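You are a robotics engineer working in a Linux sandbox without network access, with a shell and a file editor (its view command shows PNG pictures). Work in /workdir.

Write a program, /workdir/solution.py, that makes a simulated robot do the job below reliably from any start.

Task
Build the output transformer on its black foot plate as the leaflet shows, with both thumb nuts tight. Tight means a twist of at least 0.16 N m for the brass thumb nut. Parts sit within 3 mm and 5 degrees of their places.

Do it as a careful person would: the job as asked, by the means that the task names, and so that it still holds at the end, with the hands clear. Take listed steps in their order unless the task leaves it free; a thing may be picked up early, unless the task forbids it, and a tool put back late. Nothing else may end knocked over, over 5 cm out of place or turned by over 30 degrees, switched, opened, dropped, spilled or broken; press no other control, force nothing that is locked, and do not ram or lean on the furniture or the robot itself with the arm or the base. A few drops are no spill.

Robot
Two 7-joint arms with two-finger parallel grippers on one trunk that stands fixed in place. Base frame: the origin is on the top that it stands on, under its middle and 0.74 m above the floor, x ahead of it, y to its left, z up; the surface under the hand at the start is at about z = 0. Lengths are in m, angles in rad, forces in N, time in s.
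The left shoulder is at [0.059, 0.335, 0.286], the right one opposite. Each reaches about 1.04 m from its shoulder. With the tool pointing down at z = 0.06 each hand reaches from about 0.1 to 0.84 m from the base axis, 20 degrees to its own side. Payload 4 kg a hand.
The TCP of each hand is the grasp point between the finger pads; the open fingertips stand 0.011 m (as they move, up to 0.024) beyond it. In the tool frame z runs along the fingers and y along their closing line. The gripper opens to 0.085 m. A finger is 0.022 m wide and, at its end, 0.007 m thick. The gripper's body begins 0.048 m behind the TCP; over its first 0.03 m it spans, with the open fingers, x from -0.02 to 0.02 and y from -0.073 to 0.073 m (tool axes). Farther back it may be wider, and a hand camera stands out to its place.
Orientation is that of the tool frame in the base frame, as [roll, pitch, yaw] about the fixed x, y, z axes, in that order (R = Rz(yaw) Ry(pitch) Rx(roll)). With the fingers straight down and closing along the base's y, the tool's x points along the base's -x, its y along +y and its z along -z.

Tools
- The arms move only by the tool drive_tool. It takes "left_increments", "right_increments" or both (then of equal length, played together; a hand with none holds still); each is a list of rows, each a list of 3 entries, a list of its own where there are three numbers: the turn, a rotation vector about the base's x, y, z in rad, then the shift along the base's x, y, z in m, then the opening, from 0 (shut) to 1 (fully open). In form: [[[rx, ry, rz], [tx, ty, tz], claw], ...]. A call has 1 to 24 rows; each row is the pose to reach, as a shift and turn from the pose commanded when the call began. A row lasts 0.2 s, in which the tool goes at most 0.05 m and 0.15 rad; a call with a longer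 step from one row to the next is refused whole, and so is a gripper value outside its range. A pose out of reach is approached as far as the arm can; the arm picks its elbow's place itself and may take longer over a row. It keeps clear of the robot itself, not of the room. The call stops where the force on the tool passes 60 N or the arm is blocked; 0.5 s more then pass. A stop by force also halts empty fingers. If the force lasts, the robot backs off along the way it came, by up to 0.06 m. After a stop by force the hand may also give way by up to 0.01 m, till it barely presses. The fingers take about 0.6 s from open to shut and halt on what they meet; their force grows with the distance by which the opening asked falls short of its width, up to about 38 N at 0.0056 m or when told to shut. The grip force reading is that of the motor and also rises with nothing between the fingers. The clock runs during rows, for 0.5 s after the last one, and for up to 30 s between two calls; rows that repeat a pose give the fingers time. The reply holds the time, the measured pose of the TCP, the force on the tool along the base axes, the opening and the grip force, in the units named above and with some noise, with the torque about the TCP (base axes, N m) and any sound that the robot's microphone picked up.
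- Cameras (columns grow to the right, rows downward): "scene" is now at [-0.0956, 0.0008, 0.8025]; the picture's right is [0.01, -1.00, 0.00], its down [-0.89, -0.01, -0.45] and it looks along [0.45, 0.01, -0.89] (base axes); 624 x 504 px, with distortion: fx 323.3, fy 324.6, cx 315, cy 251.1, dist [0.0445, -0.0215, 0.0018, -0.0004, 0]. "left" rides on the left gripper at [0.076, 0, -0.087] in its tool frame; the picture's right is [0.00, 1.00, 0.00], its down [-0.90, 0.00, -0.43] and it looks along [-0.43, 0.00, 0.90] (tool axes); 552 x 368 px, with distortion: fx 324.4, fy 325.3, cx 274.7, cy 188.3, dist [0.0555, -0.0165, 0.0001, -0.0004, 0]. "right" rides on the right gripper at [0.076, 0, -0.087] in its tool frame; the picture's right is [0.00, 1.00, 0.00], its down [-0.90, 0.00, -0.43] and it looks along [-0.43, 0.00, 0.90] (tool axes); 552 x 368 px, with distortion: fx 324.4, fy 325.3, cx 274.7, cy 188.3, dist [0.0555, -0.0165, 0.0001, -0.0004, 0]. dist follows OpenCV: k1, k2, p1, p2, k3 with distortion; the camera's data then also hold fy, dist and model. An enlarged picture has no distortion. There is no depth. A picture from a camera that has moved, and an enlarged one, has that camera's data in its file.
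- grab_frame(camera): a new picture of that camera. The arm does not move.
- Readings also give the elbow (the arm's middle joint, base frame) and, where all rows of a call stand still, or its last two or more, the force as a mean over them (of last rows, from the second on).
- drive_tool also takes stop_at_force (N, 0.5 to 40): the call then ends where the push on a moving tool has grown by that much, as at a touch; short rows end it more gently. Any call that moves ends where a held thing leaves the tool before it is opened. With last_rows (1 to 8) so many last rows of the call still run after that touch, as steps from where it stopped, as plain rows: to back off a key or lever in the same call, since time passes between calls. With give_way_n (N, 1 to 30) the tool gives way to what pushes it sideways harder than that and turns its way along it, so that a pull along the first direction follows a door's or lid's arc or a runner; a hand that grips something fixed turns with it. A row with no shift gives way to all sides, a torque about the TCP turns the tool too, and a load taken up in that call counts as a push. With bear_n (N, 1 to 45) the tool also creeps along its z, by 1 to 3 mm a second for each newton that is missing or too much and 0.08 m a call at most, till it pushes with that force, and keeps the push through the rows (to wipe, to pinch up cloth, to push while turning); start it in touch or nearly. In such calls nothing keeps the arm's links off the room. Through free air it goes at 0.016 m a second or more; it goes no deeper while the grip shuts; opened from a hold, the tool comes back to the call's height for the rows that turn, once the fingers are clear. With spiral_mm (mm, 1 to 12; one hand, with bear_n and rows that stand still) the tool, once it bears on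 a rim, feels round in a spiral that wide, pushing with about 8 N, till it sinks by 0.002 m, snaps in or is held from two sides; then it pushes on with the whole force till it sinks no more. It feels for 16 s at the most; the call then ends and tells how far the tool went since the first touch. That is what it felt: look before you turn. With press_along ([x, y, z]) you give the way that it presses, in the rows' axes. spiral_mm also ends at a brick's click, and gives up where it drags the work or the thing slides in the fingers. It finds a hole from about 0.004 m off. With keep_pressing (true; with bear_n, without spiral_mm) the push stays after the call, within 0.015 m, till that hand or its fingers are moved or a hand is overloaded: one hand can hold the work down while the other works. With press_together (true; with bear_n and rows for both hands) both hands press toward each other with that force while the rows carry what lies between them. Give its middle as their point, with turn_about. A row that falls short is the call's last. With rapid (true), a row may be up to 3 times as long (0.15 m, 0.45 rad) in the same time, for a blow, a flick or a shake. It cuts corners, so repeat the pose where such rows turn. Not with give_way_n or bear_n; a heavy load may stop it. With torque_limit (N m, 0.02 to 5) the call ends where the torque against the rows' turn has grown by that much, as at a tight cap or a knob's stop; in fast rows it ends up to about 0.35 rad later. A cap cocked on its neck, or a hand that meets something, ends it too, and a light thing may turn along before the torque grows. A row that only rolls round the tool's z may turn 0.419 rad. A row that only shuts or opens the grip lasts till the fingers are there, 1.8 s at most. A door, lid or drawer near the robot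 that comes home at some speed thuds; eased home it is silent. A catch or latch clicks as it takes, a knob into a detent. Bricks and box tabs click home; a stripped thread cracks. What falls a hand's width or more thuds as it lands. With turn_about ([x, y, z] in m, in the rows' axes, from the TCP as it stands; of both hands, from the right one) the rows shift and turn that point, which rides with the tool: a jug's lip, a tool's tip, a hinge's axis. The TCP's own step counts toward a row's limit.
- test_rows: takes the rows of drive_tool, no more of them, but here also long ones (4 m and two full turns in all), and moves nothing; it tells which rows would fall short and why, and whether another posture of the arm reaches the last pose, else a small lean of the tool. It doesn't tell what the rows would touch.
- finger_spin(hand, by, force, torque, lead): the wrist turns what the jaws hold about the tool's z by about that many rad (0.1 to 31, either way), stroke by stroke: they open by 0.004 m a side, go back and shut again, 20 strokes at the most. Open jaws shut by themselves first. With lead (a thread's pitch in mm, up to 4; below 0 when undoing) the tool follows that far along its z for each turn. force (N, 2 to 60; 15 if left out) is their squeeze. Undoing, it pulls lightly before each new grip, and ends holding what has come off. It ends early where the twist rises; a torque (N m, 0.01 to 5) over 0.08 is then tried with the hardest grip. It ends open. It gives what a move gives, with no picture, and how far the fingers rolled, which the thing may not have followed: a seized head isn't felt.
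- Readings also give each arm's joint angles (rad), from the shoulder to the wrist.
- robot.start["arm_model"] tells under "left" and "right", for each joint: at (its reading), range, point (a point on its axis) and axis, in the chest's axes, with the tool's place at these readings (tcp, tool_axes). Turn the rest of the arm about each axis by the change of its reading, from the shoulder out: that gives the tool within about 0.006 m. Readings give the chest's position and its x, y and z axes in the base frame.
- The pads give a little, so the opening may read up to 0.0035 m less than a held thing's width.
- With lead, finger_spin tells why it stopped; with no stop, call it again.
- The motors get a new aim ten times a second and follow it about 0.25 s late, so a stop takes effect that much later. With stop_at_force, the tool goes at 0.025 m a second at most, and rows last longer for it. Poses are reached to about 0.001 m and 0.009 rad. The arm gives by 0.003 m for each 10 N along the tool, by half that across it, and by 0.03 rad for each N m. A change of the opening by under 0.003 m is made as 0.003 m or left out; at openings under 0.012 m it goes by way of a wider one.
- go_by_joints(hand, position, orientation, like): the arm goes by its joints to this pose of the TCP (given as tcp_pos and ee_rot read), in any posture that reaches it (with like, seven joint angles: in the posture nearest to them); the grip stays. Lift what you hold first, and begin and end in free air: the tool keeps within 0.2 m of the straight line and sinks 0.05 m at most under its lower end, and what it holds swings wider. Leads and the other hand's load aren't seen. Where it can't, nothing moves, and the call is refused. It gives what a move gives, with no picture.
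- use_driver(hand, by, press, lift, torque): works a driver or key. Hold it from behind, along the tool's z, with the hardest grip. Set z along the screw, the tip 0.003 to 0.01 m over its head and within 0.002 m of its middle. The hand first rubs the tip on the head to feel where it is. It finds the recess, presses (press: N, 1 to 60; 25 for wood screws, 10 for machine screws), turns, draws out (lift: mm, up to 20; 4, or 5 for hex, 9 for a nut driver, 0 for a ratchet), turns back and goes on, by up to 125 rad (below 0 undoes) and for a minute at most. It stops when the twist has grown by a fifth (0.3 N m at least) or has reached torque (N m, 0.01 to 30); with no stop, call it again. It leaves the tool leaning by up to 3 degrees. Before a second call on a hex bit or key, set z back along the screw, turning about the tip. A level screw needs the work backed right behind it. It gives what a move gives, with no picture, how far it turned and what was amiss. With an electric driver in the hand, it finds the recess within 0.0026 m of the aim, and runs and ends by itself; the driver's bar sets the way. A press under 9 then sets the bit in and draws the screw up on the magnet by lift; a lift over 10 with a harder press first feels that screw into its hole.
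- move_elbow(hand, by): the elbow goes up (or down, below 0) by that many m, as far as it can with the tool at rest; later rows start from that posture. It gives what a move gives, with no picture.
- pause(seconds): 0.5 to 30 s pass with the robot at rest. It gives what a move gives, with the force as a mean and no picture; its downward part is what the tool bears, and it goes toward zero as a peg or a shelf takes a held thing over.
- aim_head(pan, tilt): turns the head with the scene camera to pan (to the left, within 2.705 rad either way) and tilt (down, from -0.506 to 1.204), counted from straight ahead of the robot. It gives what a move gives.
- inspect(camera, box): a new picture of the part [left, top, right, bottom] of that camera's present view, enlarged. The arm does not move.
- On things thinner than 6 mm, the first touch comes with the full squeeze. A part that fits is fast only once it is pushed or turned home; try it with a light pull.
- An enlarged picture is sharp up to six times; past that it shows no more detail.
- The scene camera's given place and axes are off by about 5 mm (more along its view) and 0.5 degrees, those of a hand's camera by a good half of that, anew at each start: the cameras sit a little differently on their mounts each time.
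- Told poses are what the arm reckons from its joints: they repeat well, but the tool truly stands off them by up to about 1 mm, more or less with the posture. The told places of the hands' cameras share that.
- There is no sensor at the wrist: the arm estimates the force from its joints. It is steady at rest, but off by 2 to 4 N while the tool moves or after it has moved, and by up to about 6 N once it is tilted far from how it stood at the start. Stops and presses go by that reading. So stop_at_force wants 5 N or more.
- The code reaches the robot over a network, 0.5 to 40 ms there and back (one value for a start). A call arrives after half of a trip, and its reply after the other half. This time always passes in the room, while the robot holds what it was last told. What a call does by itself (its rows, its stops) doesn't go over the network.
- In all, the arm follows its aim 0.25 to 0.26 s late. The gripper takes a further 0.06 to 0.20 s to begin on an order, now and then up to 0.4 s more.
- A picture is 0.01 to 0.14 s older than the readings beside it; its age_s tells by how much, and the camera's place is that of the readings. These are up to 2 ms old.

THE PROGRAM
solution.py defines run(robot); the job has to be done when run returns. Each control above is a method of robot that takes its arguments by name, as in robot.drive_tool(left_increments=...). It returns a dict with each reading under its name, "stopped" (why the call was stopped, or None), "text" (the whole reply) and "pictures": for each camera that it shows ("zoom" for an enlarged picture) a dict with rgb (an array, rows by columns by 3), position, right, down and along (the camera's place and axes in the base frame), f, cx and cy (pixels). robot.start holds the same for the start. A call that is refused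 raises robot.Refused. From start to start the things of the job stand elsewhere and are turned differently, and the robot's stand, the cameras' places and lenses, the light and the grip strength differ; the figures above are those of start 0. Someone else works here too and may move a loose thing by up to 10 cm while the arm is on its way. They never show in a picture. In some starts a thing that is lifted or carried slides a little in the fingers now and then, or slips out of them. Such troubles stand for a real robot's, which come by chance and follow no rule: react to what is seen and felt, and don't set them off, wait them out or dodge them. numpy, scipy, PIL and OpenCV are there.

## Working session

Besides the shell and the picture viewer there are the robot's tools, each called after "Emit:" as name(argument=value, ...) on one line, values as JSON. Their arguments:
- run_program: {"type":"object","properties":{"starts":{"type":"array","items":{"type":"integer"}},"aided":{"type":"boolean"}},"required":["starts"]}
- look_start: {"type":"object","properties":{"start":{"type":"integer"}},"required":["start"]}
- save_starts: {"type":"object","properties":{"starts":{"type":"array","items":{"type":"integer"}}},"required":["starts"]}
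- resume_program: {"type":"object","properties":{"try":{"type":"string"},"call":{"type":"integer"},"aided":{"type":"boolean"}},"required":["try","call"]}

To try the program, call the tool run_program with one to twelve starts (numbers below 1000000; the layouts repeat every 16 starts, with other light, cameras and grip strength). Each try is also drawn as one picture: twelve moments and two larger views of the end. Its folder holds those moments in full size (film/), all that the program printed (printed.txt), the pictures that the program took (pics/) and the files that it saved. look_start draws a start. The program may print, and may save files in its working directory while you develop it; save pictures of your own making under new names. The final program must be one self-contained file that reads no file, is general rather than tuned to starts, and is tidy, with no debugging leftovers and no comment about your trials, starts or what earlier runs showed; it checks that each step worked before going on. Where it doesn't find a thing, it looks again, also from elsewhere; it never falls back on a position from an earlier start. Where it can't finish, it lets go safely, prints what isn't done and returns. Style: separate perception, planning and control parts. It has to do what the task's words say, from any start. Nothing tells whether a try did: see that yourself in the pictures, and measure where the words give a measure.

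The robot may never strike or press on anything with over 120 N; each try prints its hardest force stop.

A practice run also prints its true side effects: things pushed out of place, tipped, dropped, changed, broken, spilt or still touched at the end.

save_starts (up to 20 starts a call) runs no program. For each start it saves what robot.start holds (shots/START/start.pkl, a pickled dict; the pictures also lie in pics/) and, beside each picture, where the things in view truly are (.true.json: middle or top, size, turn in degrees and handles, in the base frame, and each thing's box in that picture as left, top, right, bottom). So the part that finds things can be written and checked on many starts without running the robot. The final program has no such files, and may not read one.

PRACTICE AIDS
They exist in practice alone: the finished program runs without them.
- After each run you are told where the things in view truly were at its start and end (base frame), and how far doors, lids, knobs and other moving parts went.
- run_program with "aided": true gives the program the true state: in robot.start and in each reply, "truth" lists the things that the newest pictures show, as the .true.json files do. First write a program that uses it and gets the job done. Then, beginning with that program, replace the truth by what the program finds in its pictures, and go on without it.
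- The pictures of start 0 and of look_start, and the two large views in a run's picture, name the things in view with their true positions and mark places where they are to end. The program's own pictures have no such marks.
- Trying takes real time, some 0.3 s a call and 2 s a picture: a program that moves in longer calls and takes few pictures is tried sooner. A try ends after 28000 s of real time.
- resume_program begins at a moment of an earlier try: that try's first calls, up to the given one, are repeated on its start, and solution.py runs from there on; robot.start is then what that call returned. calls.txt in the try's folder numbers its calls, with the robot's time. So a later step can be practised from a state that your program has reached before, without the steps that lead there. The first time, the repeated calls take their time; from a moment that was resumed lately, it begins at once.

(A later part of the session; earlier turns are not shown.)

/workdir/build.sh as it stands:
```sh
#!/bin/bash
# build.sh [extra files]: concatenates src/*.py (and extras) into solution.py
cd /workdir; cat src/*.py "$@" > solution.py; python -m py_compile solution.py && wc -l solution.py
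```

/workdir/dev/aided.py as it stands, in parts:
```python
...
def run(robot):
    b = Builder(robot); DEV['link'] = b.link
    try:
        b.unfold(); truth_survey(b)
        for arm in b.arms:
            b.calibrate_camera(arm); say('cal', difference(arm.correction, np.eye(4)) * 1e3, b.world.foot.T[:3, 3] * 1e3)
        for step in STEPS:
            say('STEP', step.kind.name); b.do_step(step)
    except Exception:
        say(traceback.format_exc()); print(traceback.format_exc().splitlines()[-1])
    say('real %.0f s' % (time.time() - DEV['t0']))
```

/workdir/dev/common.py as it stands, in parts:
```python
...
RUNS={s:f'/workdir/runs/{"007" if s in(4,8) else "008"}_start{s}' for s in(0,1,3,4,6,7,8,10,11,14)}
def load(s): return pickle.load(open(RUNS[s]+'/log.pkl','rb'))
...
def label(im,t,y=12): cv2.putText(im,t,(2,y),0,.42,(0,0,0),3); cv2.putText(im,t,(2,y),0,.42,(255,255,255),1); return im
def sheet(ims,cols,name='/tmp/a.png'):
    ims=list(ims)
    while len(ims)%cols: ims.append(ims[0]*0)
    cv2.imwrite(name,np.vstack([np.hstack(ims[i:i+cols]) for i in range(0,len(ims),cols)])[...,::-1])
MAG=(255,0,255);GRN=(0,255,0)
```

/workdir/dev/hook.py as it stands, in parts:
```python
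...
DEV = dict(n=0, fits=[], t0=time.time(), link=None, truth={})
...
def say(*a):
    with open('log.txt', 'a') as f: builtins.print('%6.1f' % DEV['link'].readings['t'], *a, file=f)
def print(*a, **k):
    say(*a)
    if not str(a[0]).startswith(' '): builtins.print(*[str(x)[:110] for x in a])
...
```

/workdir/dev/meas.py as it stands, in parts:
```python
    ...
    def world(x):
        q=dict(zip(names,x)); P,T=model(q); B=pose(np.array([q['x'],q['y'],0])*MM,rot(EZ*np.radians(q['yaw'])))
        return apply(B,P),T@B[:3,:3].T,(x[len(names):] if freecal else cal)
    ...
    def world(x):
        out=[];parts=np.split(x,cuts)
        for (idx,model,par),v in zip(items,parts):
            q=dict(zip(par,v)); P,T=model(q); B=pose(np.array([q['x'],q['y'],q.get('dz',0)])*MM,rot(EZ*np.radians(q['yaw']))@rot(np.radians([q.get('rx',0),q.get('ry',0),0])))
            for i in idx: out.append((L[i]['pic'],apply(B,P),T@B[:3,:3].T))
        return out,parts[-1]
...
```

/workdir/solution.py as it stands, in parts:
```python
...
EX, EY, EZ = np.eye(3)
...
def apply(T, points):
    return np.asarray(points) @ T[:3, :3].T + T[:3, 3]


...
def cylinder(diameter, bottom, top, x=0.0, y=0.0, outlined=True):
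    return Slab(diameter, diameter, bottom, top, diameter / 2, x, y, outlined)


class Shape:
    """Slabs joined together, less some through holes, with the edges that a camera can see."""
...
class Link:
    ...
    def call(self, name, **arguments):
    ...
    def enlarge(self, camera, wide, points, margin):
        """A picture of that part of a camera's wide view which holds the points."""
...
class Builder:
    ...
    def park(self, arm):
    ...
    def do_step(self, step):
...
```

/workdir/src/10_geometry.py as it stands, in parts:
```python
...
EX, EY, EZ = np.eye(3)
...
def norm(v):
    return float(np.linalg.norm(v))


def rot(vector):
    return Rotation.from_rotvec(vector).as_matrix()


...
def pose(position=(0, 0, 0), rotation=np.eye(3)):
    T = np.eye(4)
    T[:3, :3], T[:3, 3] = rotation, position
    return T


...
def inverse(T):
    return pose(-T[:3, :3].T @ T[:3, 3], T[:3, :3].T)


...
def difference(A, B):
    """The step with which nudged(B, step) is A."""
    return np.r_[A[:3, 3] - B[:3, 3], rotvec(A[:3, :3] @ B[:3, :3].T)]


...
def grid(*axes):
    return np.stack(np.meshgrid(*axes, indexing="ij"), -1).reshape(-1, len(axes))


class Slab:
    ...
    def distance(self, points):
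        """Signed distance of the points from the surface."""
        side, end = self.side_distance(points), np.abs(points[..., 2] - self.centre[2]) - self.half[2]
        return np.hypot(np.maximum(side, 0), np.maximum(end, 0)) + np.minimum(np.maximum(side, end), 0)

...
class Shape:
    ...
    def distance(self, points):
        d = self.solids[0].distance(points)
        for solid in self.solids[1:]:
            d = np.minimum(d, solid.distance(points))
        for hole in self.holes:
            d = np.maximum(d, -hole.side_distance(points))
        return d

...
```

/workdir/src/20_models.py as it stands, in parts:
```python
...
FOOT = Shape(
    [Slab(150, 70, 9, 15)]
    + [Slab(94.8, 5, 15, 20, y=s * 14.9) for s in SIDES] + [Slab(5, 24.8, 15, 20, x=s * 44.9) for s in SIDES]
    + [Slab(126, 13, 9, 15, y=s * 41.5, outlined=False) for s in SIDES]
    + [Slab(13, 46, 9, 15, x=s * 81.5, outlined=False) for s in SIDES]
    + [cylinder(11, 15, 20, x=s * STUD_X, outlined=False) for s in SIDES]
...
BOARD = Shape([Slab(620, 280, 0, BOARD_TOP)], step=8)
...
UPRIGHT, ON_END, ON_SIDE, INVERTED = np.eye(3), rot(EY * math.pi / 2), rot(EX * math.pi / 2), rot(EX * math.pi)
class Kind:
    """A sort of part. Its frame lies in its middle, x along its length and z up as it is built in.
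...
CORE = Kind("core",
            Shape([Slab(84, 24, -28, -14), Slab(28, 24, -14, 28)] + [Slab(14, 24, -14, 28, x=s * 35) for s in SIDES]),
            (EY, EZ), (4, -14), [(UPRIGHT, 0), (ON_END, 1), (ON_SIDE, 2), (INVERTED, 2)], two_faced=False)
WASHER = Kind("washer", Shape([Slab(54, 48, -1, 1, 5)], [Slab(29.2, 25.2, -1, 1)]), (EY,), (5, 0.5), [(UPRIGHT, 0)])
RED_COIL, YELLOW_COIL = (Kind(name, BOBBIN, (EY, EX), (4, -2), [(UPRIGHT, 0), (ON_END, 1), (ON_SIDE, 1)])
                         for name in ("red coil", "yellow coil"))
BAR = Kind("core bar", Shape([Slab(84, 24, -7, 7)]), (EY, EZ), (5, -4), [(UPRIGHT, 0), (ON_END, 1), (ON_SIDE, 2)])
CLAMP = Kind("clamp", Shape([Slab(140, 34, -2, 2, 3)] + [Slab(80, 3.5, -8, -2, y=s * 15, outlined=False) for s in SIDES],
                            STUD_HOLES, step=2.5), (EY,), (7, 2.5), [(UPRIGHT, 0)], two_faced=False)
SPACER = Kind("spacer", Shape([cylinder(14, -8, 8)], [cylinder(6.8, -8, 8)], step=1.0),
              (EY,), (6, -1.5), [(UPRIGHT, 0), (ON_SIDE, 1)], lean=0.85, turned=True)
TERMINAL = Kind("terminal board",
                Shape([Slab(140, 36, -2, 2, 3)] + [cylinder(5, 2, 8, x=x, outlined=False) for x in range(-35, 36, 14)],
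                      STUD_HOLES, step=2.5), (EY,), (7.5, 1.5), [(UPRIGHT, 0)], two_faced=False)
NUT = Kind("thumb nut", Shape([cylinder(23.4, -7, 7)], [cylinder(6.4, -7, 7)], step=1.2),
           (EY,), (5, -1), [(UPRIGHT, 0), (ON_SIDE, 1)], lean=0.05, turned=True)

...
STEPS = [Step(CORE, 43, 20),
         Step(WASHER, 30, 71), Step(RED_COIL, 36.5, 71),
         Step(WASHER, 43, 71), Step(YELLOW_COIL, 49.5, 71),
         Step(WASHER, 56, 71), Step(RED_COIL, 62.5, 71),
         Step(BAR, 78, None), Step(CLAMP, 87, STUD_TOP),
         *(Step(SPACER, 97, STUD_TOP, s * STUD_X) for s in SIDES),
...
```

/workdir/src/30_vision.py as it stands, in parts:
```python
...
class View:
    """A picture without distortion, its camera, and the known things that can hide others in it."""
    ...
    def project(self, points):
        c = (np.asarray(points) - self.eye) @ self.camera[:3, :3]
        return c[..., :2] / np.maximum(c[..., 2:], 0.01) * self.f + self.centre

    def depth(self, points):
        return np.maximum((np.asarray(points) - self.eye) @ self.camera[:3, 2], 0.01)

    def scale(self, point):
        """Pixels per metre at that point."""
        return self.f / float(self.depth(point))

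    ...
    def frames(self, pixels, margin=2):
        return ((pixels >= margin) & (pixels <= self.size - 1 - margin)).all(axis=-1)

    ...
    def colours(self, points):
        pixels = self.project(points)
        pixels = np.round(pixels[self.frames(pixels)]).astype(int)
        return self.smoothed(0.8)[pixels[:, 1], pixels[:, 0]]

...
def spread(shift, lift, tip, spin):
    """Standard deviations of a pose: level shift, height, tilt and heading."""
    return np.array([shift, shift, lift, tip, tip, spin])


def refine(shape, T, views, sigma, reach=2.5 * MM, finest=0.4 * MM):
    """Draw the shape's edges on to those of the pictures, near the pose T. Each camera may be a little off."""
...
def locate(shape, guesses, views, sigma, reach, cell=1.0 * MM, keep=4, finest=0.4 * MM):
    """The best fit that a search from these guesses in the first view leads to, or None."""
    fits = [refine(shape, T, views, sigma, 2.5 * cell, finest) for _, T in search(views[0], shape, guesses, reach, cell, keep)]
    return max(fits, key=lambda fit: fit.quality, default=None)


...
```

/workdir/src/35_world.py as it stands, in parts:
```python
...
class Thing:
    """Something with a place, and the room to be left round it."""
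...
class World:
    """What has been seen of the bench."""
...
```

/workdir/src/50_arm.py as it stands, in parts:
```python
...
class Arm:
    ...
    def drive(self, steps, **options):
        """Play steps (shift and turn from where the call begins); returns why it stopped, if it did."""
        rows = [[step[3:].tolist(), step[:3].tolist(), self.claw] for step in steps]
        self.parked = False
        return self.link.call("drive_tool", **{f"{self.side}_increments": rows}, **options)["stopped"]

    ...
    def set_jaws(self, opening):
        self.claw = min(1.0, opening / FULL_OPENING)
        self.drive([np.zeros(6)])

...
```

View /tmp/a.png

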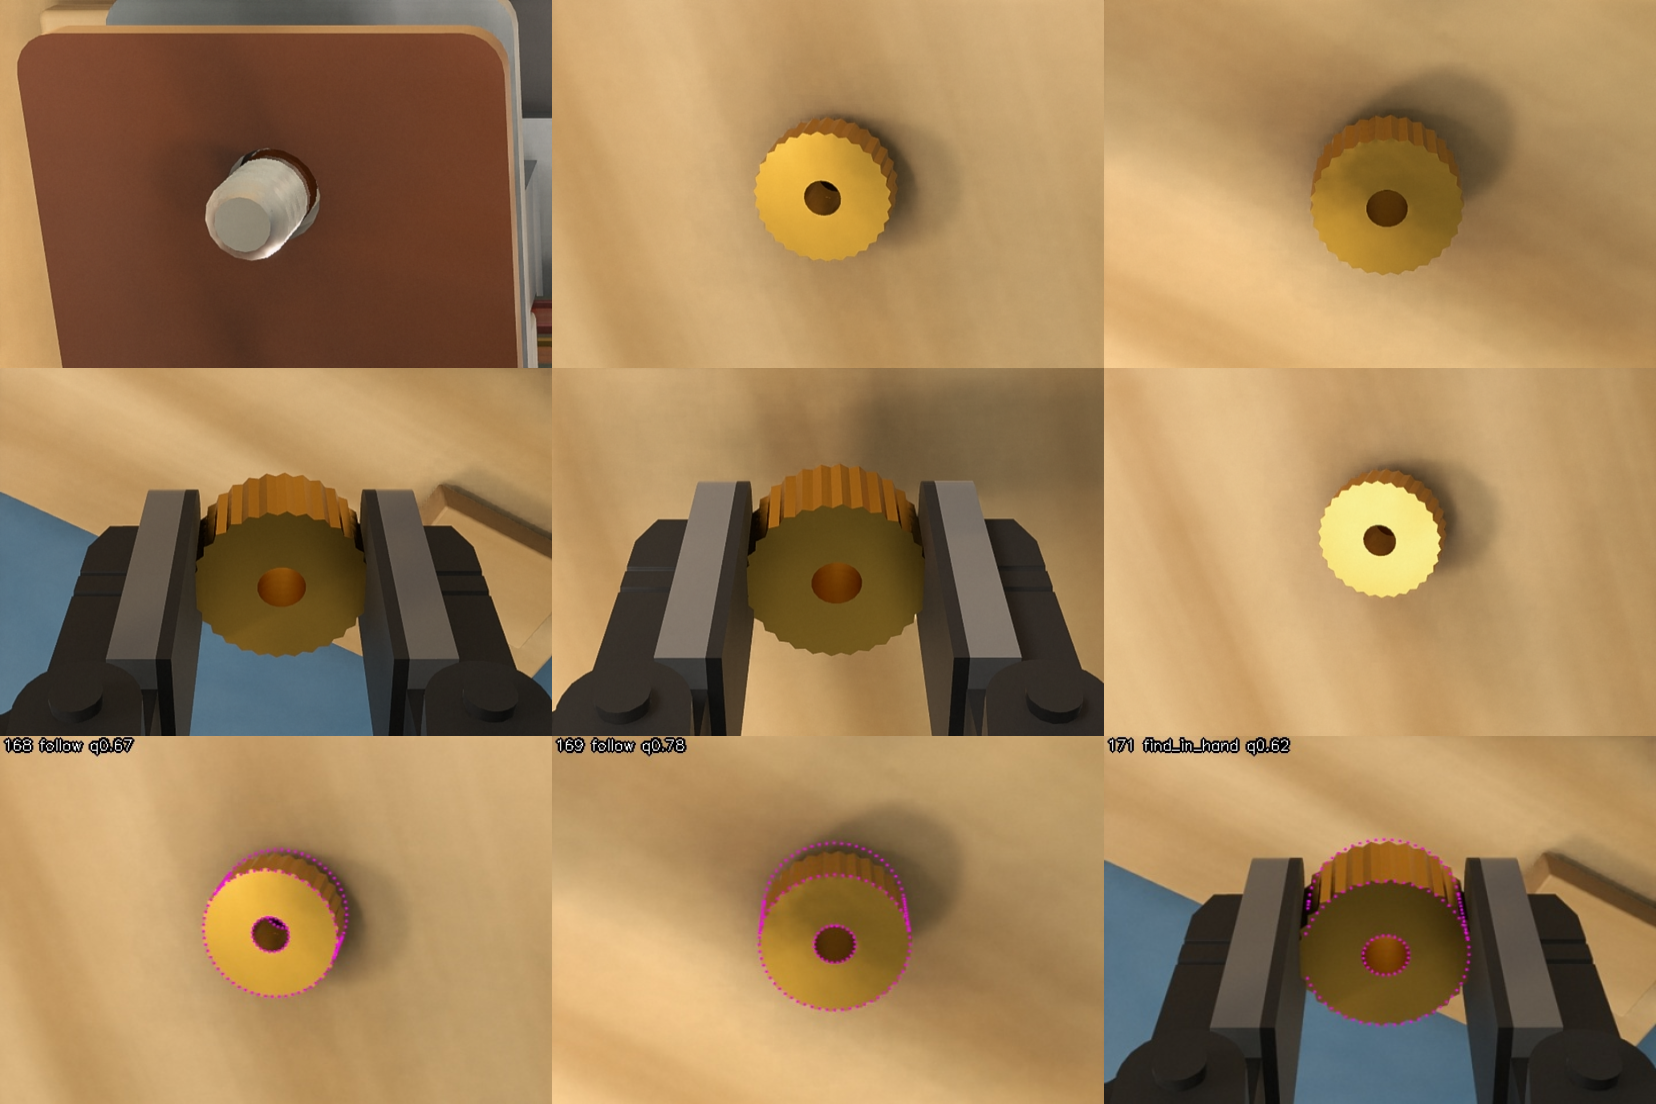

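```bash
cd /workdir && cat > /tmp/n.py <<'E'
exec(open('/workdir/dev/common.py').read())
ims=[]
for s in (1,14,0,3):
    d=load(s); 
    for t in d['truth']:
        if 'nut' in t['name']:
            print(s,t['centre'],t.get('tilt'),t['yaw'],t['size'])
            if s in (0,3): continue
            p=np.array(t['centre']); best=[]
            for l in d['log']:
                v=View(l['pic']); u=v.project(p)
                if v.frames(u,20) and v.depth(p)>0.05: best.append((v.scale(p),l['tag'],v,u))
            best.sort(key=lambda b:-b[0])
            for sc,tag,v,u in best[:4]:
                k=300/(0.05*sc); im=cv2.warpAffine(np.clip(v.rgb,0,255).astype(np.uint8),np.array([[k,0,150-u[0]*k],[0,k,150-u[1]*k]]),(300,300),flags=cv2.INTER_CUBIC)
                ims.append(label(im,'%d %s %.0f'%(s,tag,sc)))
sheet(ims,4)
E
python /tmp/n.py; ls /workdir /workdir/runs
```

```text
1 [0.291, -0.126, 0.016] 0 12.0 [0.024, 0.024, 0.014]
1 [0.212, 0.069, 0.011] 47 -160.0 [0.024, 0.024, 0.014]
1 [0.245, 0.697, 0.119] 0 -90.0 [0.024, 0.024, 0.014]
1 [0.245, 0.533, 0.119] 0 -90.0 [0.024, 0.024, 0.014]
14 [0.232, -0.051, 0.016] 0 103.0 [0.024, 0.024, 0.014]
14 [0.508, -0.199, 0.011] 55 -20.0 [0.024, 0.024, 0.014]
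14 [0.245, 0.533, 0.119] 0 -90.0 [0.024, 0.024, 0.014]
0 [0.154, -0.154, 0.007] 0 141.0 [0.024, 0.024, 0.014]
0 [0.337, -0.173, 0.016] 0 -123.0 [0.024, 0.024, 0.014]
0 [0.195, 0.483, 0.119] 0 -90.0 [0.024, 0.024, 0.014]
3 [0.327, -0.148, 0.007] 0 108.0 [0.024, 0.024, 0.014]
3 [0.215, -0.143, 0.007] 0 79.0 [0.024, 0.024, 0.014]
3 [0.245, 0.733, 0.119] 0 -90.0 [0.024, 0.024, 0.014]
/workdir:
__pycache__
build.sh
dev
lst.py
mont.py
pics
runs
shots
solution.py
src
start0

/workdir/runs:
002_start1
003_start0
004_start0
005_start0
006_start1
007_start4
007_start8
008_start0
008_start1
008_start10
008_start11
008_start14
008_start3
008_start6
008_start7
009_start0
010_start0
011_start0
012_start0
013_start2
```

View /tmp/a.png

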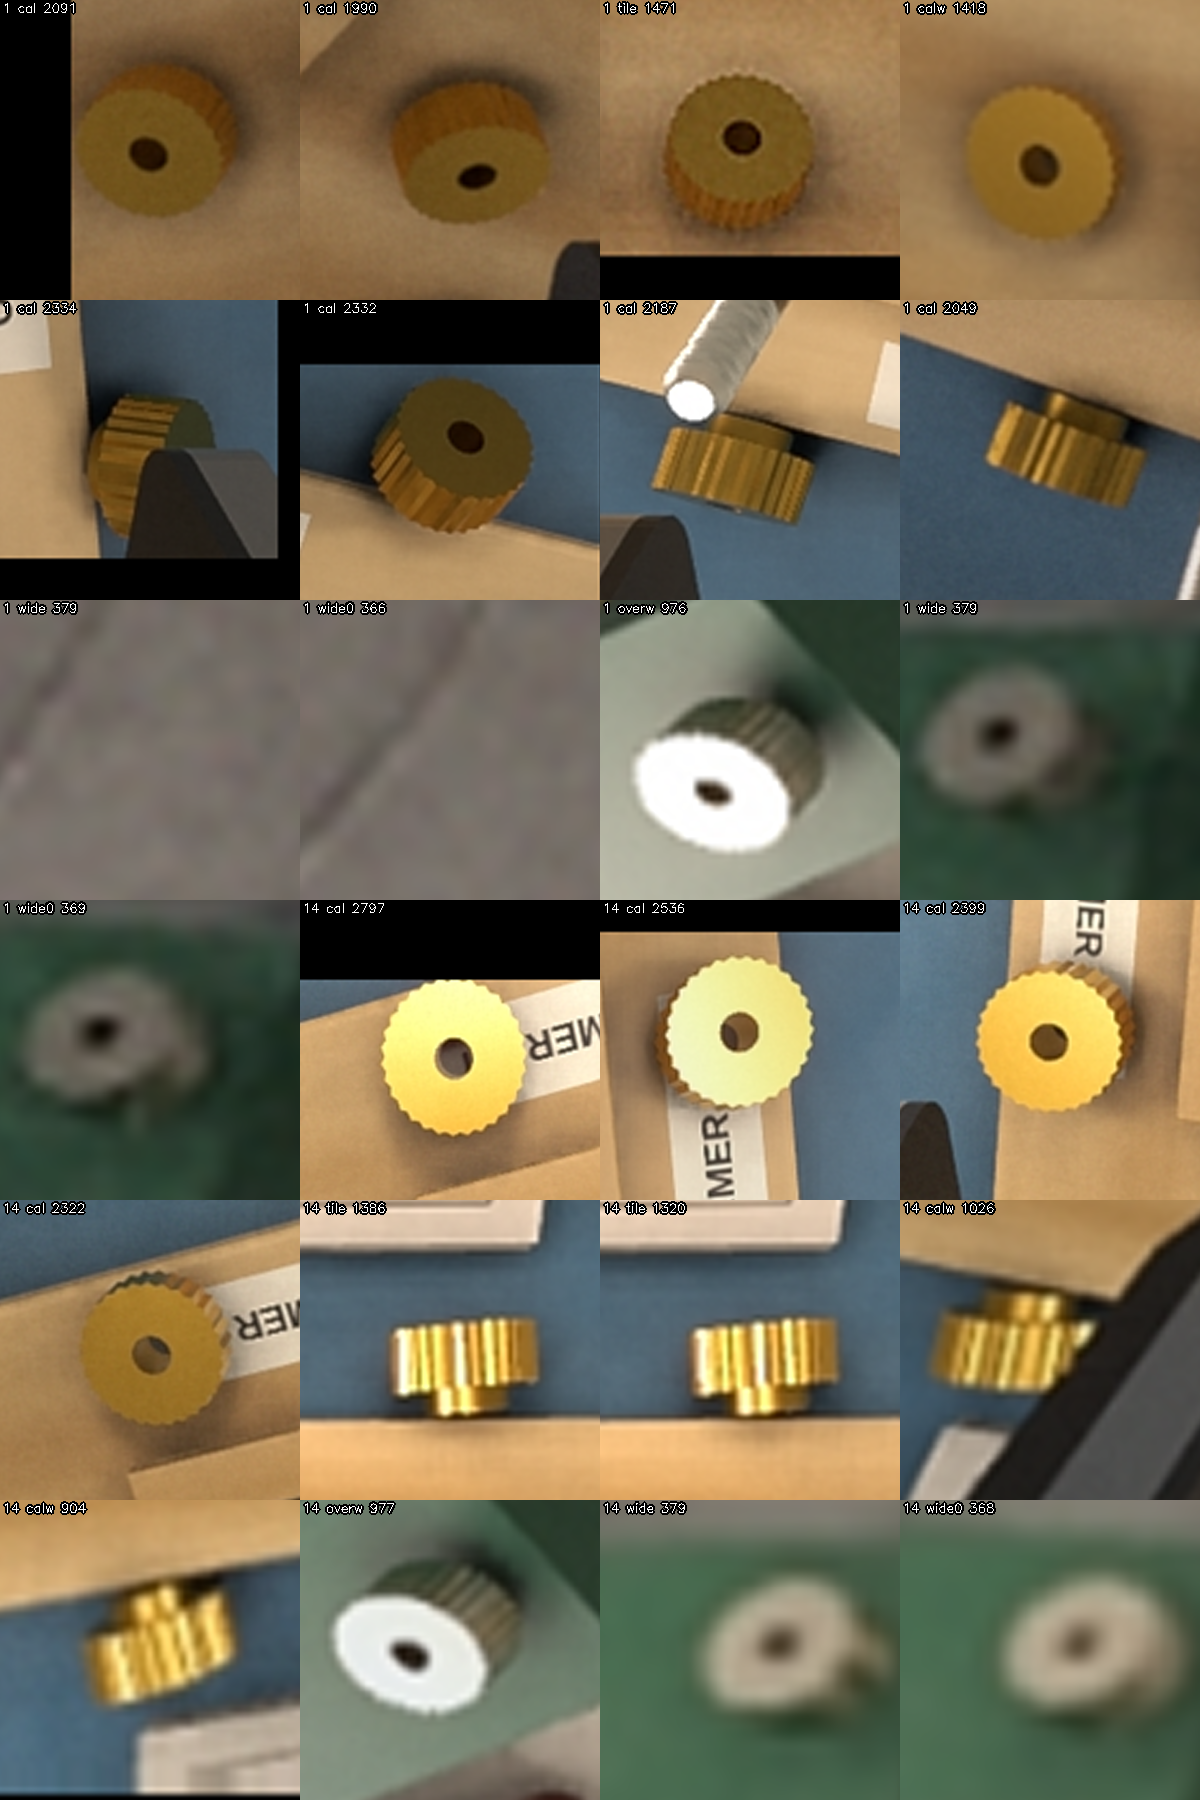

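```bash
cd /workdir && python - <<'E'
import re
p='src/20_models.py'; s=open(p).read()
s=s.replace('''NUT = Kind("thumb nut", Shape([cylinder(23.4, -7, 7)], [cylinder(6.4, -7, 7)], step=1.2),
           (EY,), (5, -1), [(UPRIGHT, 0), (ON_SIDE, 1)], lean=0.05, turned=True)''','''NUT = Kind("thumb nut", Shape([cylinder(23.4, -3, 7), cylinder(12, -7, -3)], [cylinder(6.4, -7, 7)], step=1.2),
           (EY,), (-1, -2.5), [(UPRIGHT, 0), (ON_SIDE, 1), (INVERTED, 2)], lean=0.05, two_faced=False, turned=True)''')
open(p,'w').write(s)
E
cat >> dev/hook.py <<'E'
_CONST = {n: v for n, v in list(globals().items()) if isinstance(v, (Kind, Shape))}
class _P(pickle.Pickler):
    def persistent_id(self, o):
        if isinstance(o, (Kind, Shape)):
            for n, v in _CONST.items():
                if v is o: return ('c', n)
                if isinstance(v, Kind) and v.shape is o: return ('s', n)
        if o is DEV['link'].robot: return ('robot', '')
        if isinstance(o, type) and globals().get(o.__name__) is o and o.__module__ == Kind.__module__: return ('t', o.__name__)
class _U(pickle.Unpickler):
    def persistent_load(self, k):
        return DEV['robot'] if k[0] == 'robot' else globals()[k[1]].shape if k[0] == 's' else globals()[k[1]]
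def save_state(b, tag):
    with open('state_%s_%d.pkl' % (tag, DEV['calls']), 'wb') as f: _P(f).dump(b)
def load_state(robot, path):
    DEV['robot'] = robot; b = _U(open(path, 'rb')).load(); DEV['link'] = b.link
    return b
E
python - <<'E'
p='/workdir/dev/aided.py'; s=open(p).read()
s=s.replace('''        for step in STEPS:
            say('STEP', step.kind.name); b.do_step(step)''','''        for i, step in enumerate(STEPS):
            if i == 12:
                for arm in b.arms: b.park(arm)
                wide = View(b.link.call('grab_frame', camera='scene')['pictures']['scene'])
                pics = [b.link.enlarge('scene', wide, apply(b.world.board.T, np.array([p])), 0.09) for p in ([-0.09, 0.075, 0.02], [0.09, 0.075, 0.02], [0.262, 0, 0.02], [0, 0, 0])]
                pickle.dump(dict(pics=pics, B=b.world.board.T, foot=b.world.foot.T), open('stands.pkl', 'wb'))
            say('STEP', i, step.kind.name, DEV['calls']); save_state(b, i); b.do_step(step)''')
open(p,'w').write(s)
E
./build.sh dev/hook.py dev/aided.py; head -12 runs/013_start2/calls.txt | cut -c1-150; tail -3 runs/013_start2/calls.txt | cut -c1-150
python - <<'E'
import sys; sys.argv=['x']
ns={'__name__':'<run_path>'}
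exec(compile(open('/workdir/solution.py').read(),'s','exec'),ns)
import pickle
st=pickle.load(open('/workdir/shots/2/start.pkl','rb'))
class R: start=st
import os; os.chdir('/tmp')
b=ns['Builder'](R()); ns['DEV']['link']=b.link; ns['DEV']['calls']=0
ns['save_state'](b,'x'); b2=ns['load_state'](R(),'/tmp/state_x_0.pkl'); print(type(b2),b2.world.surfaces[0].shape is ns['TABLE'], os.path.getsize('/tmp/state_x_0.pkl'))
E
```

```text
1558 solution.py
1 1.0 s drive_tool
2 1.9 s drive_tool
3 5.8 s go_by_joints
4 7.8 s go_by_joints
5 9.0 s aim_head
6 9.0 s grab_frame
7 12.6 s go_by_joints
8 12.6 s inspect
9 14.9 s go_by_joints
10 15.0 s inspect
11 20.7 s go_by_joints
12 20.7 s inspect
492 554.5 s go_by_joints
493 555.9 s drive_tool
494 555.9 s inspect
<class '<run_path>.Builder'> True 7049056
```

Emit:
run_program(starts=[2], aided=true)

```text
start 2: the program ran to its end; ended at 951 s after 549 calls; force stops 0; side effects: none; picture: runs/014_start2/film.png
truly, at the start (base frame, m): three-legged core middle [0.353, 0.342, 0.033], turned -46.0 degrees; insulating washer middle [0.275, -0.267, 0.024], turned -90.0 degrees; red coil middle [0.41, 0.205, 0.015], turned 94.0 degrees; insulating washer middle [0.36, -0.267, 0.024], turned -90.0 degrees; yellow coil middle [0.441, 0.336, 0.01], turned 69.0 degrees; insulating washer middle [0.445, -0.267, 0.024], turned -90.0 degrees; red coil middle [0.324, 0.17, 0.015], turned -12.0 degrees; core bar middle [0.21, 0.118, 0.014], turned -1.0 degrees; steel clamp middle [0.435, 0.085, 0.022], turned -90.0 degrees; ceramic spacer middle [0.237, 0.039, 0.017], turned 67.0 degrees; ceramic spacer middle [0.245, -0.119, 0.017], turned -36.0 degrees; brown terminal board middle [0.435, -0.095, 0.028], turned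 -90.0 degrees; brass thumb nut middle [0.488, 0.103, 0.016], turned -44.0 degrees; brass thumb nut middle [0.327, -0.164, 0.016], turned -105.0 degrees; black foot plate middle [0.3, -0.005, 0.063], turned -90.0 degrees; transformer kit board middle [0.36, -0.005, 0.012], turned -90.0 degrees
truly, at the end (base frame, m): three-legged core middle [0.3, -0.005, 0.043], turned -91.0 degrees; insulating washer middle [0.3, -0.005, 0.03], turned -91.0 degrees; red coil middle [0.3, -0.006, 0.064], turned 90.0 degrees; insulating washer middle [0.3, -0.006, 0.043], turned -91.0 degrees; yellow coil middle [0.3, -0.005, 0.05], turned 90.0 degrees; red coil middle [0.299, -0.005, 0.037], turned -91.0 degrees; steel clamp middle [0.3, -0.004, 0.084], turned -90.0 degrees; brown terminal board middle [0.299, -0.005, 0.11], turned -91.0 degrees; brass thumb nut middle [0.3, -0.063, 0.116], turned 116.0 degrees; brass thumb nut middle [0.301, 0.053, 0.116], turned 148.0 degrees; black foot plate middle [0.3, -0.005, 0.063], turned -91.0 degrees; transformer kit board middle [0.36, -0.005, 0.012], turned -90.0 degrees; transformer leaflet middle [0.645, 0.011, 0.133], turned -91.0 degrees; yellow duster middle [0.295, -0.456, 0.018], its own corners [[0.342, -0.43, 0.001], [0.383, -0.507, 0.012], [0.207, -0.463, 0.001], [0.188, -0.382, 0.002]], 24% lying open
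t: 620.1
left_tcp_pos: [0.4694, 0.3701, 0.5592]
left_ee_rot: [-2.744, -0.583, -0.555]
left_ft_force: [-0.4, -1
t: 691.1
left_tcp_pos: [0.4694, 0.3701, 0.5592]
left_ee_rot: [-2.744, -0.583, -0.555]
left_ft_force: [-0.6, -1
t: 744.2
left_tcp_pos: [0.4694, 0.3701, 0.5592]
left_ee_rot: [-2.744, -0.583, -0.555]
left_ft_force: [-0.5, -1
t: 847.6
left_tcp_pos: [0.3007, -0.0618, 0.1446]
left_ee_rot: [-3.131, 0.005, 1.546]
left_ft_force: [-1.2, 0.2
t: 907.1
left_tcp_pos: [0.3, -0.0624, 0.1422]
left_ee_rot: [-3.129, -0.002, 1.543]
left_ft_force: [-0.3, 1.0, 
t: 944.6
left_tcp_pos: [0.3, -0.0626, 0.1413]
left_ee_rot: [3.133, -0.007, -1.919]
left_ft_force: [0.2, 0.0, -
```

```bash
cd /workdir && awk '/STEP 12/{f=1} f' runs/014_start2/log.txt | grep -v -E '^(left|right)_(joint|elbow|ee_rot)|^chest|^head' | cut -c1-330 | head -90; ls runs/014_start2
```

```text
 526.0 STEP 12 thumb nut 473
 526.0    plan thumb nut 1 ('right', 'cost 0.15', 'tilt 0', 'yaw 75', 'open 35', array([ 0.  ,  0.  , 25.16])) 0.6s
 532.0    follow #168 q0.76 n102 at [ 326.82 -163.42   16.47] moved [-0.18  0.58  0.47  0.84  0.04 -0.  ] 0.2s
 532.0    plan thumb nut 1 ('right', 'cost 0.15', 'tilt 0', 'yaw 0', 'open 35', array([ 0.  ,  0.  , 25.16])) 0.1s
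 538.1    follow #169 q0.77 n102 at [ 326.69 -163.31   16.71] moved [-0.13  0.12  0.24  0.58 -0.59 -0.  ] 0.2s
 538.1    follow #170 q0.81 n216 at [ 326.93 -163.27   17.11] moved [0.24 0.03 0.4  0.75 0.53 0.  ] 0.4s
 542.2      [481] drive_tool r {'stop_at_force': 9} [ 326.9 -163.4   42.7] F [-1.1, 0.8, 0.5] w 0.0355 q3 0.00 
 546.2    find_in_hand #171 q0.70 n79 at [-0.03 -0.45 26.07] moved [-0.16 -0.45  0.49  1.04 -1.3  -0.04] 0.2s
 549.8    refine #172 q0.55 n88 at [299.77  -4.76   2.08] moved [-0.37  0.54  2.05 -1.09  2.45  0.55] 0.1s
 549.8    find_in_hand #174 q0.68 n77 at [ 0.2   0.51 26.35] moved [ 0.23  0.96  0.28 -6.77 -0.36  0.71] 0.2s
 551.8    find_in_hand #175 q0.64 n75 at [ 0.83 -0.12 25.55] moved [ 0.62 -0.63 -0.81  6.3   9.38  0.21] 0.2s
 552.8    aim error [-0.05 -0.   -0.28 -0.76 -4.64  1.36]
 552.8    find_in_hand #176 q0.62 n73 at [ 0.79 -0.25 25.74] moved [-0.04 -0.13  0.19  2.61  0.18 -0.02] 0.2s
 553.8    aim error [-0.19 -0.33  0.32 -1.74 -5.51  1.36]
 553.8    find_in_hand #177 q0.69 n81 at [ 0.34 -0.22 25.48] moved [-0.47 -0.03 -0.16  2.19 -0.69  0.04] 0.2s
 554.8    aim error [ 0.18 -0.13  0.06 -2.13  3.71 -7.72]
 557.1      [499] drive_tool r {'stop_at_force': 5} [299.6  53.  148.7] F [-1.7, 0.4, 0.1] w 0.0233 q3 -0.04 stopped in row 9 (right hand): the force on the tool changed by as much as was asked; the commanded pose now lies on the row's line, as far along as the tool got
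 557.1    nut height 0.00513706668962452
 620.1 t: 620.1
left_tcp_pos: [0.4694, 0.3701, 0.5592]
left_ft_force: [-0.4, -1.6, 0.4]
left_mean force: [-0.39, -1.55, 0.39]
left_moment: [0.27, -0.18, -0.08]
left_grip_width: 0.0852
left_gripper_force: 0.0
right_tcp_pos: [0.3005, 0.0532, 0.145]
right_ft_force: [0.1, 0.9, -1.8]
right_mean force: [0.1, 0.75, -1.68]
right_moment: [0.11, -0.16, -0.21]
right_grip_width: 0.0355
right_gripper_force: 0.0
 620.1    nut height 0.0014502345130976563
 691.1 t: 691.1
left_tcp_pos: [0.4694, 0.3701, 0.5592]
left_ft_force: [-0.6, -1.6, 0.5]
left_mean force: [-0.57, -1.59, 0.41]
left_moment: [0.25, -0.18, -0.08]
left_grip_width: 0.0852
left_gripper_force: 0.0
right_tcp_pos: [0.3008, 0.0535, 0.1421]
right_ft_force: [0.1, 1.3, 0.8]
right_mean force: [-0.21, 1.12, 0.83]
right_moment: [-0.04, -0.26, -0.1]
right_grip_width: 0.0355
right_gripper_force: 0.1
 691.1    nut height -0.0014534316954837867
 744.2      [502] finger_spin r  [300.3  52.6 141.1] F [-0.3, 1.8, -1.4] w 0.0353 q3 0.56 the twist at the wrist rose to the torque asked for
 744.2 t: 744.2
left_tcp_pos: [0.4694, 0.3701, 0.5592]
left_ft_force: [-0.5, -1.6, 0.1]
left_mean force: [-0.46, -1.5, 0.26]
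left_moment: [0.24, -0.2, -0.09]
left_grip_width: 0.0852
left_gripper_force: 0.1
right_tcp_pos: [0.3003, 0.0526, 0.1411]
right_ft_force: [-0.3, 1.8, -1.4]
right_mean force: [-0.37, 1.83, -1.3]
right_moment: [-0.1, -0.11, -0.08]
right_grip_width: 0.0353
right_gripper_force: 0.1
 750.5    refine #178 q0.53 n124 at [299.36  54.12 115.56] moved [ -0.6    0.67  -2.41 -29.8   11.68   0.2 ] 0.1s
 750.5    seated thumb nut 0.53 [ -0.6    0.67  -2.41 -29.8   11.68   0.2 ]
 750.5 STEP 13 thumb nut 510
 750.5    plan thumb nut 1 ('left', 'cost 0.12', 'tilt 0', 'yaw 0', 'open 35', array([ 0.  ,  0.  , 25.16])) 0.1s
 760.3    follow #180 q0.85 n113 at [487.75 102.66  16.24] moved [-0.25 -0.34  0.24 -0.36  0.3   0.  ] 0.2s
 760.3    plan thumb nut 1 ('left', 'cost 0.14', 'tilt 0', 'yaw 75', 'open 35', array([ 0.  ,  0.  , 25.16])) 0.1s
 766.0    follow #181 q0.69 n88 at [489.22 104.71  20.63] moved [  1.47   2.05   4.39  67.03 -54.68  -0.  ] 0.2s
 766.0    follow #182 q0.81 n214 at [488.14 102.55  16.71] moved [ -1.09  -2.16  -3.92 -66.36  56.07   0.13] 0.3s
 769.4      [520] drive_tool l {'stop_at_force': 9} [488.3 102.3  41.9] F [-1.3, -0.6, -0.2] w 0.0355 q3 0.03 
 773.0    find_in_hand #183 q0.69 n82 at [-0.42  0.52 25.58] moved [-0.5   0.52  0.48 -4.25  0.92  0.  ] 0.2s
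 777.0    refine #184 q0.46 n70 at [300.57  -5.07   0.16] moved [ 0.81 -0.31 -1.92  2.81 -0.42 -7.34] 0.1s
 777.0    find_in_hand #186 q0.70 n80 at [ 0.68  0.84 25.91] moved [ 1.09  0.32  0.33 -1.15  4.08  0.01] 0.0s
 779.1    find_in_hand #187 q0.70 n80 at [ 0.81  0.94 25.51] moved [ 0.13  0.1  -0.4   5.43  0.4  -0.29] 0.2s
 780.1    aim error [ 0.08  0.22 -0.38 -1.   -6.04  2.71]
 780.1    find_in_hand #188 q0.65 n74 at [ 0.62  0.95 25.67] moved [-0.19  0.01  0.17 -0.39  0.72  0.  ] 0.2s
 781.1    aim error [-0.28  0.36 -0.21  6.42  4.12  2.62]
 781.1    find_in_hand #189 q0.68 n80 at [ 0.84  0.69 25.41] moved [ 0.12 -0.25 -0.18  0.8   0.19 -0.02] 0.2s
 782.0    aim error [-0.34 -0.41  0.53 -4.7   2.67  2.69]
 784.1      [538] drive_tool l {'stop_at_force': 5} [299.7 -62.9 147.4] F [-1.2, 1.6, -0.5] w 0.024 q3 0.01 stopped in row 8 (left hand): the force on the tool changed by as much as was asked; the commanded pose now lies on the row's line, as far along as the tool got
 784.1    nut height 0.005762217931057981
 847.6 t: 847.6
left_tcp_pos: [0.3007, -0.0618, 0.1446]
left_ft_force: [-1.2, 0.2, -0.7]
left_mean force: [-1.24, 0.26, -0.57]
left_moment: [-0.15, -0.24, -0.12]
left_grip_width: 0.0355
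left_gripper_force: 0.1
right_tcp_pos: [0.4702, -0.2873, 0.5597]
right_ft_force: [0.5, 2.8, -2.2]
right_mean force: [0.4, 2.75, -2.23]
calls.txt
film
film.png
fits
log.txt
pics
printed.txt
solution.py
stands.pkl
state_0_27.pkl
state_10_388.pkl
state_11_424.pkl
state_12_473.pkl
state_13_510.pkl
state_1_62.pkl
state_2_96.pkl
state_3_130.pkl
state_4_165.pkl
state_5_202.pkl
state_6_237.pkl
state_7_272.pkl
state_8_309.pkl
state_9_352.pkl
```

```bash
cd /workdir
cat > /tmp/n.py <<'E'
exec(open('/workdir/dev/common.py').read())
d=pickle.load(open('/workdir/runs/014_start2/stands.pkl','rb')); B=d['B']
ims=[]
v0=View(d['pics'][3]); f=locate(FOOT,[d['foot']],[v0],spread(.02,.02,.02,.02),0.02,0.002)
print(f.quality,difference(f.T,d['foot'])*1e3); C=pose((d['foot'][:3,3]-f.T[:3,3]))
for p,c,z in zip(d['pics'],([-90,75],[90,75],[262,0]),(17,23,23)):
    v=View(p); v.camera=C@v.camera
    g=grid(np.arange(110,-110,-.4),np.arange(-100,100,.4)); P=np.column_stack([g[:,1]+c[0],g[:,0]+c[1],np.full(len(g),z)])*1e-3
    u=v.project(apply(B,P)).reshape(550,500,2).astype(np.float32)
    im=cv2.remap(np.clip(v.rgb,0,255).astype(np.uint8),u[...,0],u[...,1],cv2.INTER_CUBIC)
    for k in range(-100,101,20):
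        x=int((k+100)/.4); y=int((110-k)/.4); cv2.line(im,(x,0),(x,8),MAG); cv2.line(im,(0,y),(8,y),MAG); cv2.putText(im,str(k),(x-8,20),0,.35,MAG); cv2.putText(im,str(k),(10,y+3),0,.35,MAG)
    ims.append(im)
sheet(ims,3)
E
python /tmp/n.py
```

```text
0.48536209553158705 [-9.54  2.31  2.84 -0.83  0.18  3.37]
```

View /tmp/a.png

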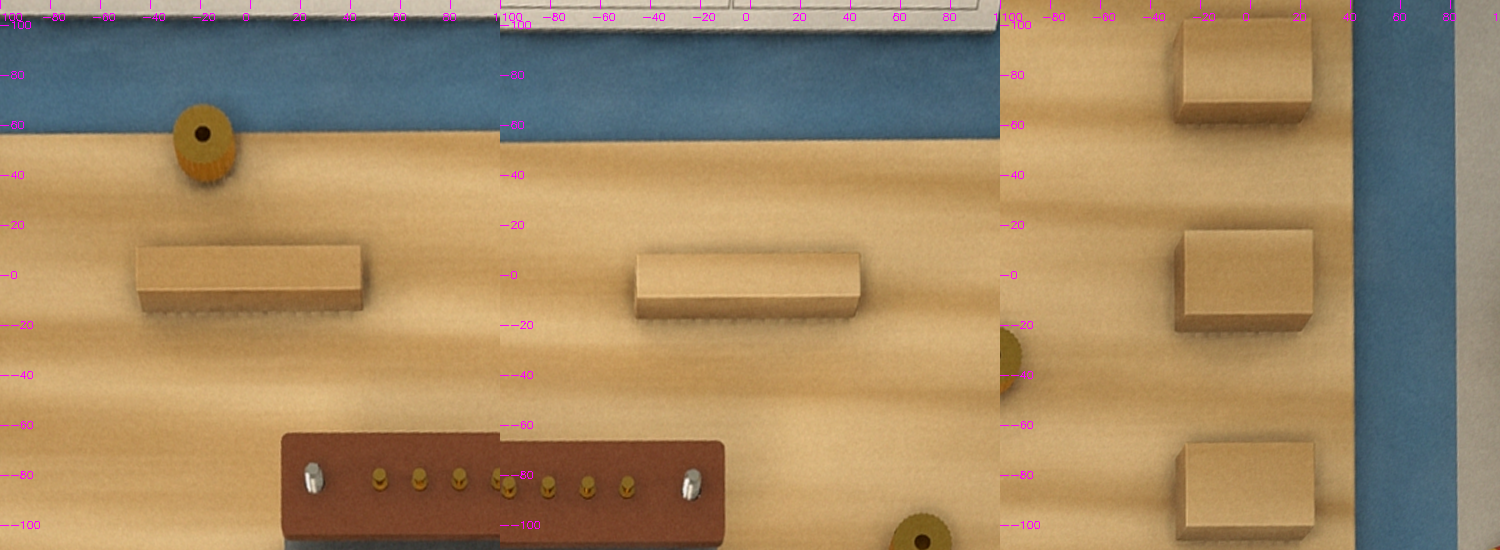

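```bash
cd /workdir && cat >> dev/common.py <<'E'
NAMES = {'brass thumb nut': NUT, 'brown terminal board': TERMINAL, 'ceramic spacer': SPACER, 'core bar': BAR, 'insulating washer': WASHER,
         'red coil': RED_COIL, 'yellow coil': YELLOW_COIL, 'steel clamp': CLAMP, 'three-legged core': CORE}
def true_parts(d):
    out=[]
    for t in d['truth']:
        if t['name'] in NAMES:
            k=NAMES[t['name']]; p=np.array(t['centre'])+EZ*{CLAMP:0.003,TERMINAL:-0.003}.get(k,0)
            if not any(k is o[0] and norm(p-o[1][:3,3])<0.004 for o in out): out.append((k,pose(p,rot(EZ*math.radians(t['yaw']))),t.get('tilt',0)))
    return out
E
cat > /tmp/n.py <<'E'
exec(open('/workdir/dev/common.py').read())
import collections
res=collections.defaultdict(list); ims=[]
def inner(shape):
    step=max(1.5e-3,np.prod(shape.high-shape.low)**(1/3)/9)
    g=grid(*[np.linspace(a+.9e-3,b-.9e-3,max(1,int((b-a)/step))) for a,b in zip(shape.low,shape.high)])
    return g[shape.distance(g)<-.8e-3]
for s in RUNS:
    d=load(s); B=pose(d['B'],rot(EZ*-np.pi/2)); w=World(); w.board=Thing(BOARD,B)
    L=d['log']; v=View([l for l in L if l['tag']=='wide'][0]['pic'])
    fb=refine(BOARD,B,[v],spread(.02,.02,.02,.02),0.015,0.003); C=B@inverse(fb.T)
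    for l in L:
        if l['tag'] not in('tile','overw'): continue
        v=View(l['pic'])
        if l['tag']=='tile': v.camera=C@v.camera
        for k,T,tilt in true_parts(d):
            if tilt>15 or not v.frames(v.project(apply(T,k.shape.corners))).all(): continue
            f=locate(k.shape,[T],[v],spread(.01,.006,.05,.1),0.015,0.0015,1)
            if f is None or f.quality<0.6: continue
            c=np.median(v.colours(apply(f.T,inner(k.shape))),axis=0)/v.gain
            res[k.name,l['tag']].append((*c,f.quality))
        g=apply(B,grid(np.linspace(-.3,.3,30),np.linspace(-.13,.13,14),[.009])); c=v.colours(g)
        if len(c)>100: res['wood',l['tag']].append((*np.median(c,axis=0)/v.gain,1))
        g=apply(B,grid(np.linspace(-.3,.3,30),np.linspace(-.2,-.15,5),[.0])); c=v.colours(g)
        if len(c)>40: res['mat',l['tag']].append((*np.median(c,axis=0)/v.gain,1))
for k in sorted(res):
    a=np.array(res[k]); rg=np.log(a[:,0]/a[:,1]); gb=np.log(a[:,1]/np.maximum(a[:,2],1))
    P=lambda x:np.percentile(x,[0,10,50,90,100])
    print('%-22s'%' '.join(k),len(a),'r/g',P(rg),'g/b',P(gb),'G',P(a[:,1])[::2].round(),'q',P(a[:,3])[1:3])
E
python /tmp/n.py
```

```text
clamp overw            1 r/g [0.08 0.08 0.08 0.08 0.08] g/b [0.18 0.18 0.18 0.18 0.18] G [130. 130. 130.] q [0.69 0.69]
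clamp tile             11 r/g [-0.06 -0.06 -0.01  0.04  0.05] g/b [-0.03 -0.03  0.07  0.1   0.1 ] G [121. 130. 181.] q [0.84 0.86]
core overw             17 r/g [-0.14 -0.09  0.08  0.24  0.28] g/b [-0.07 -0.05  0.09  0.31  0.4 ] G [ 51.  79. 177.] q [0.75 0.81]
core tile              9 r/g [-0.12 -0.05  0.08  0.17  0.17] g/b [-0.07 -0.04  0.13  0.29  0.32] G [51. 71. 91.] q [0.84 0.9 ]
core bar overw         11 r/g [-0.03 -0.02  0.03  0.07  0.08] g/b [-0.04 -0.01  0.02  0.06  0.06] G [ 79. 112. 171.] q [0.79 0.89]
core bar tile          13 r/g [-0.05 -0.03 -0.    0.06  0.06] g/b [-0.06  0.    0.03  0.07  0.07] G [ 63.  86. 190.] q [0.85 0.92]
mat overw              48 r/g [-0.39 -0.3  -0.24 -0.11  0.02] g/b [-0.2  -0.16 -0.12 -0.05  0.16] G [ 52. 109. 151.] q [1. 1.]
mat tile               30 r/g [-0.35 -0.33 -0.27 -0.22 -0.03] g/b [-0.24 -0.17 -0.13 -0.08 -0.02] G [ 82. 104. 140.] q [1. 1.]
red coil overw         40 r/g [0.61 0.76 0.93 1.12 1.16] g/b [0.04 0.07 0.15 0.24 0.31] G [ 43.  68. 109.] q [0.73 0.88]
red coil tile          18 r/g [0.71 0.84 1.12 1.2  1.2 ] g/b [0.04 0.09 0.2  0.24 0.26] G [41. 56. 84.] q [0.7  0.77]
spacer overw           29 r/g [-0.08 -0.04  0.08  0.15  0.18] g/b [0.01 0.02 0.12 0.2  0.37] G [109. 166. 235.] q [0.72 0.81]
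spacer tile            35 r/g [-0.03  0.    0.08  0.12  0.18] g/b [0.04 0.05 0.13 0.19 0.28] G [111. 179. 218.] q [0.85 0.93]
terminal board overw   1 r/g [0.47 0.47 0.47 0.47 0.47] g/b [0.49 0.49 0.49 0.49 0.49] G [49. 49. 49.] q [0.66 0.66]
terminal board tile    10 r/g [0.51 0.52 0.57 0.61 0.62] g/b [0.41 0.45 0.51 0.57 0.58] G [51. 58. 75.] q [0.92 0.94]
thumb nut overw        32 r/g [0.   0.   0.29 0.36 0.43] g/b [0.06 0.11 0.99 1.13 1.35] G [ 73. 113. 254.] q [0.74 0.88]
thumb nut tile         33 r/g [0.22 0.24 0.28 0.35 0.36] g/b [0.9  1.   1.11 1.17 1.23] G [ 81.  98. 135.] q [0.87 0.92]
washer overw           60 r/g [-0.14 -0.02  0.01  0.04  0.05] g/b [0.1  0.13 0.18 0.21 0.26] G [ 98. 143. 194.] q [0.82 0.87]
washer tile            30 r/g [-0.08 -0.07 -0.03  0.02  0.03] g/b [0.08 0.12 0.17 0.22 0.22] G [109. 139. 171.] q [0.77 0.84]
wood overw             43 r/g [0.11 0.18 0.24 0.29 0.31] g/b [0.27 0.34 0.39 0.48 0.54] G [101. 143. 204.] q [1. 1.]
wood tile              41 r/g [0.17 0.18 0.22 0.27 0.29] g/b [0.32 0.38 0.44 0.48 0.51] G [119. 142. 194.] q [1. 1.]
yellow coil overw      20 r/g [0.15 0.18 0.24 0.27 0.28] g/b [0.65 0.69 0.95 1.27 1.38] G [128. 173. 212.] q [0.76 0.8 ]
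yellow coil tile       13 r/g [0.16 0.17 0.22 0.27 0.28] g/b [0.68 0.76 1.28 1.39 1.42] G [144. 168. 212.] q [0.75 0.81]
```

```bash
cd /workdir && cat > dev/nut.py <<'E'
def run(robot):
    b = load_state(robot, '/workdir/runs/014_start2/state_12_473.pkl'); b.link.readings = robot.start
    arm = b.arms[1]
    say(robot.start['text'][-700:]); say([k for k in robot.start if not k.startswith(('left', 'right'))])
    def mz():
        r = b.link.call('pause', seconds=0.6); return r['right_moment'][2], r['right_ee_rot'][2]
    def probe(sign, n):
        arm.set_jaws(0); m0, a0 = mz(); out = []
        for i in range(n):
            arm.drive([np.r_[0, 0, 0, 0, 0, -sign * 0.02]]); m, a = mz(); out.append('%.3f:%.2f' % (a - a0, m - m0))
        say('probe', sign, ' '.join(out)); arm.set_jaws(0.035)
    r = b.link.call('finger_spin', hand='right', by=1.0, force=20, torque=0.25, lead=1.0); say(r['stopped'], '|', r['text'][-420:])
    probe(-1, 14)
    for tq in (0.25, 0.35, 0.5, 0.8):
        r = b.link.call('finger_spin', hand='right', by=3.0, force=20, torque=tq, lead=1.0); say(tq, r['stopped'], '|', r['text'][-330:])
        probe(-1, 10)
E
./build.sh dev/hook.py dev/nut.py
```

```text
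1538 solution.py
```

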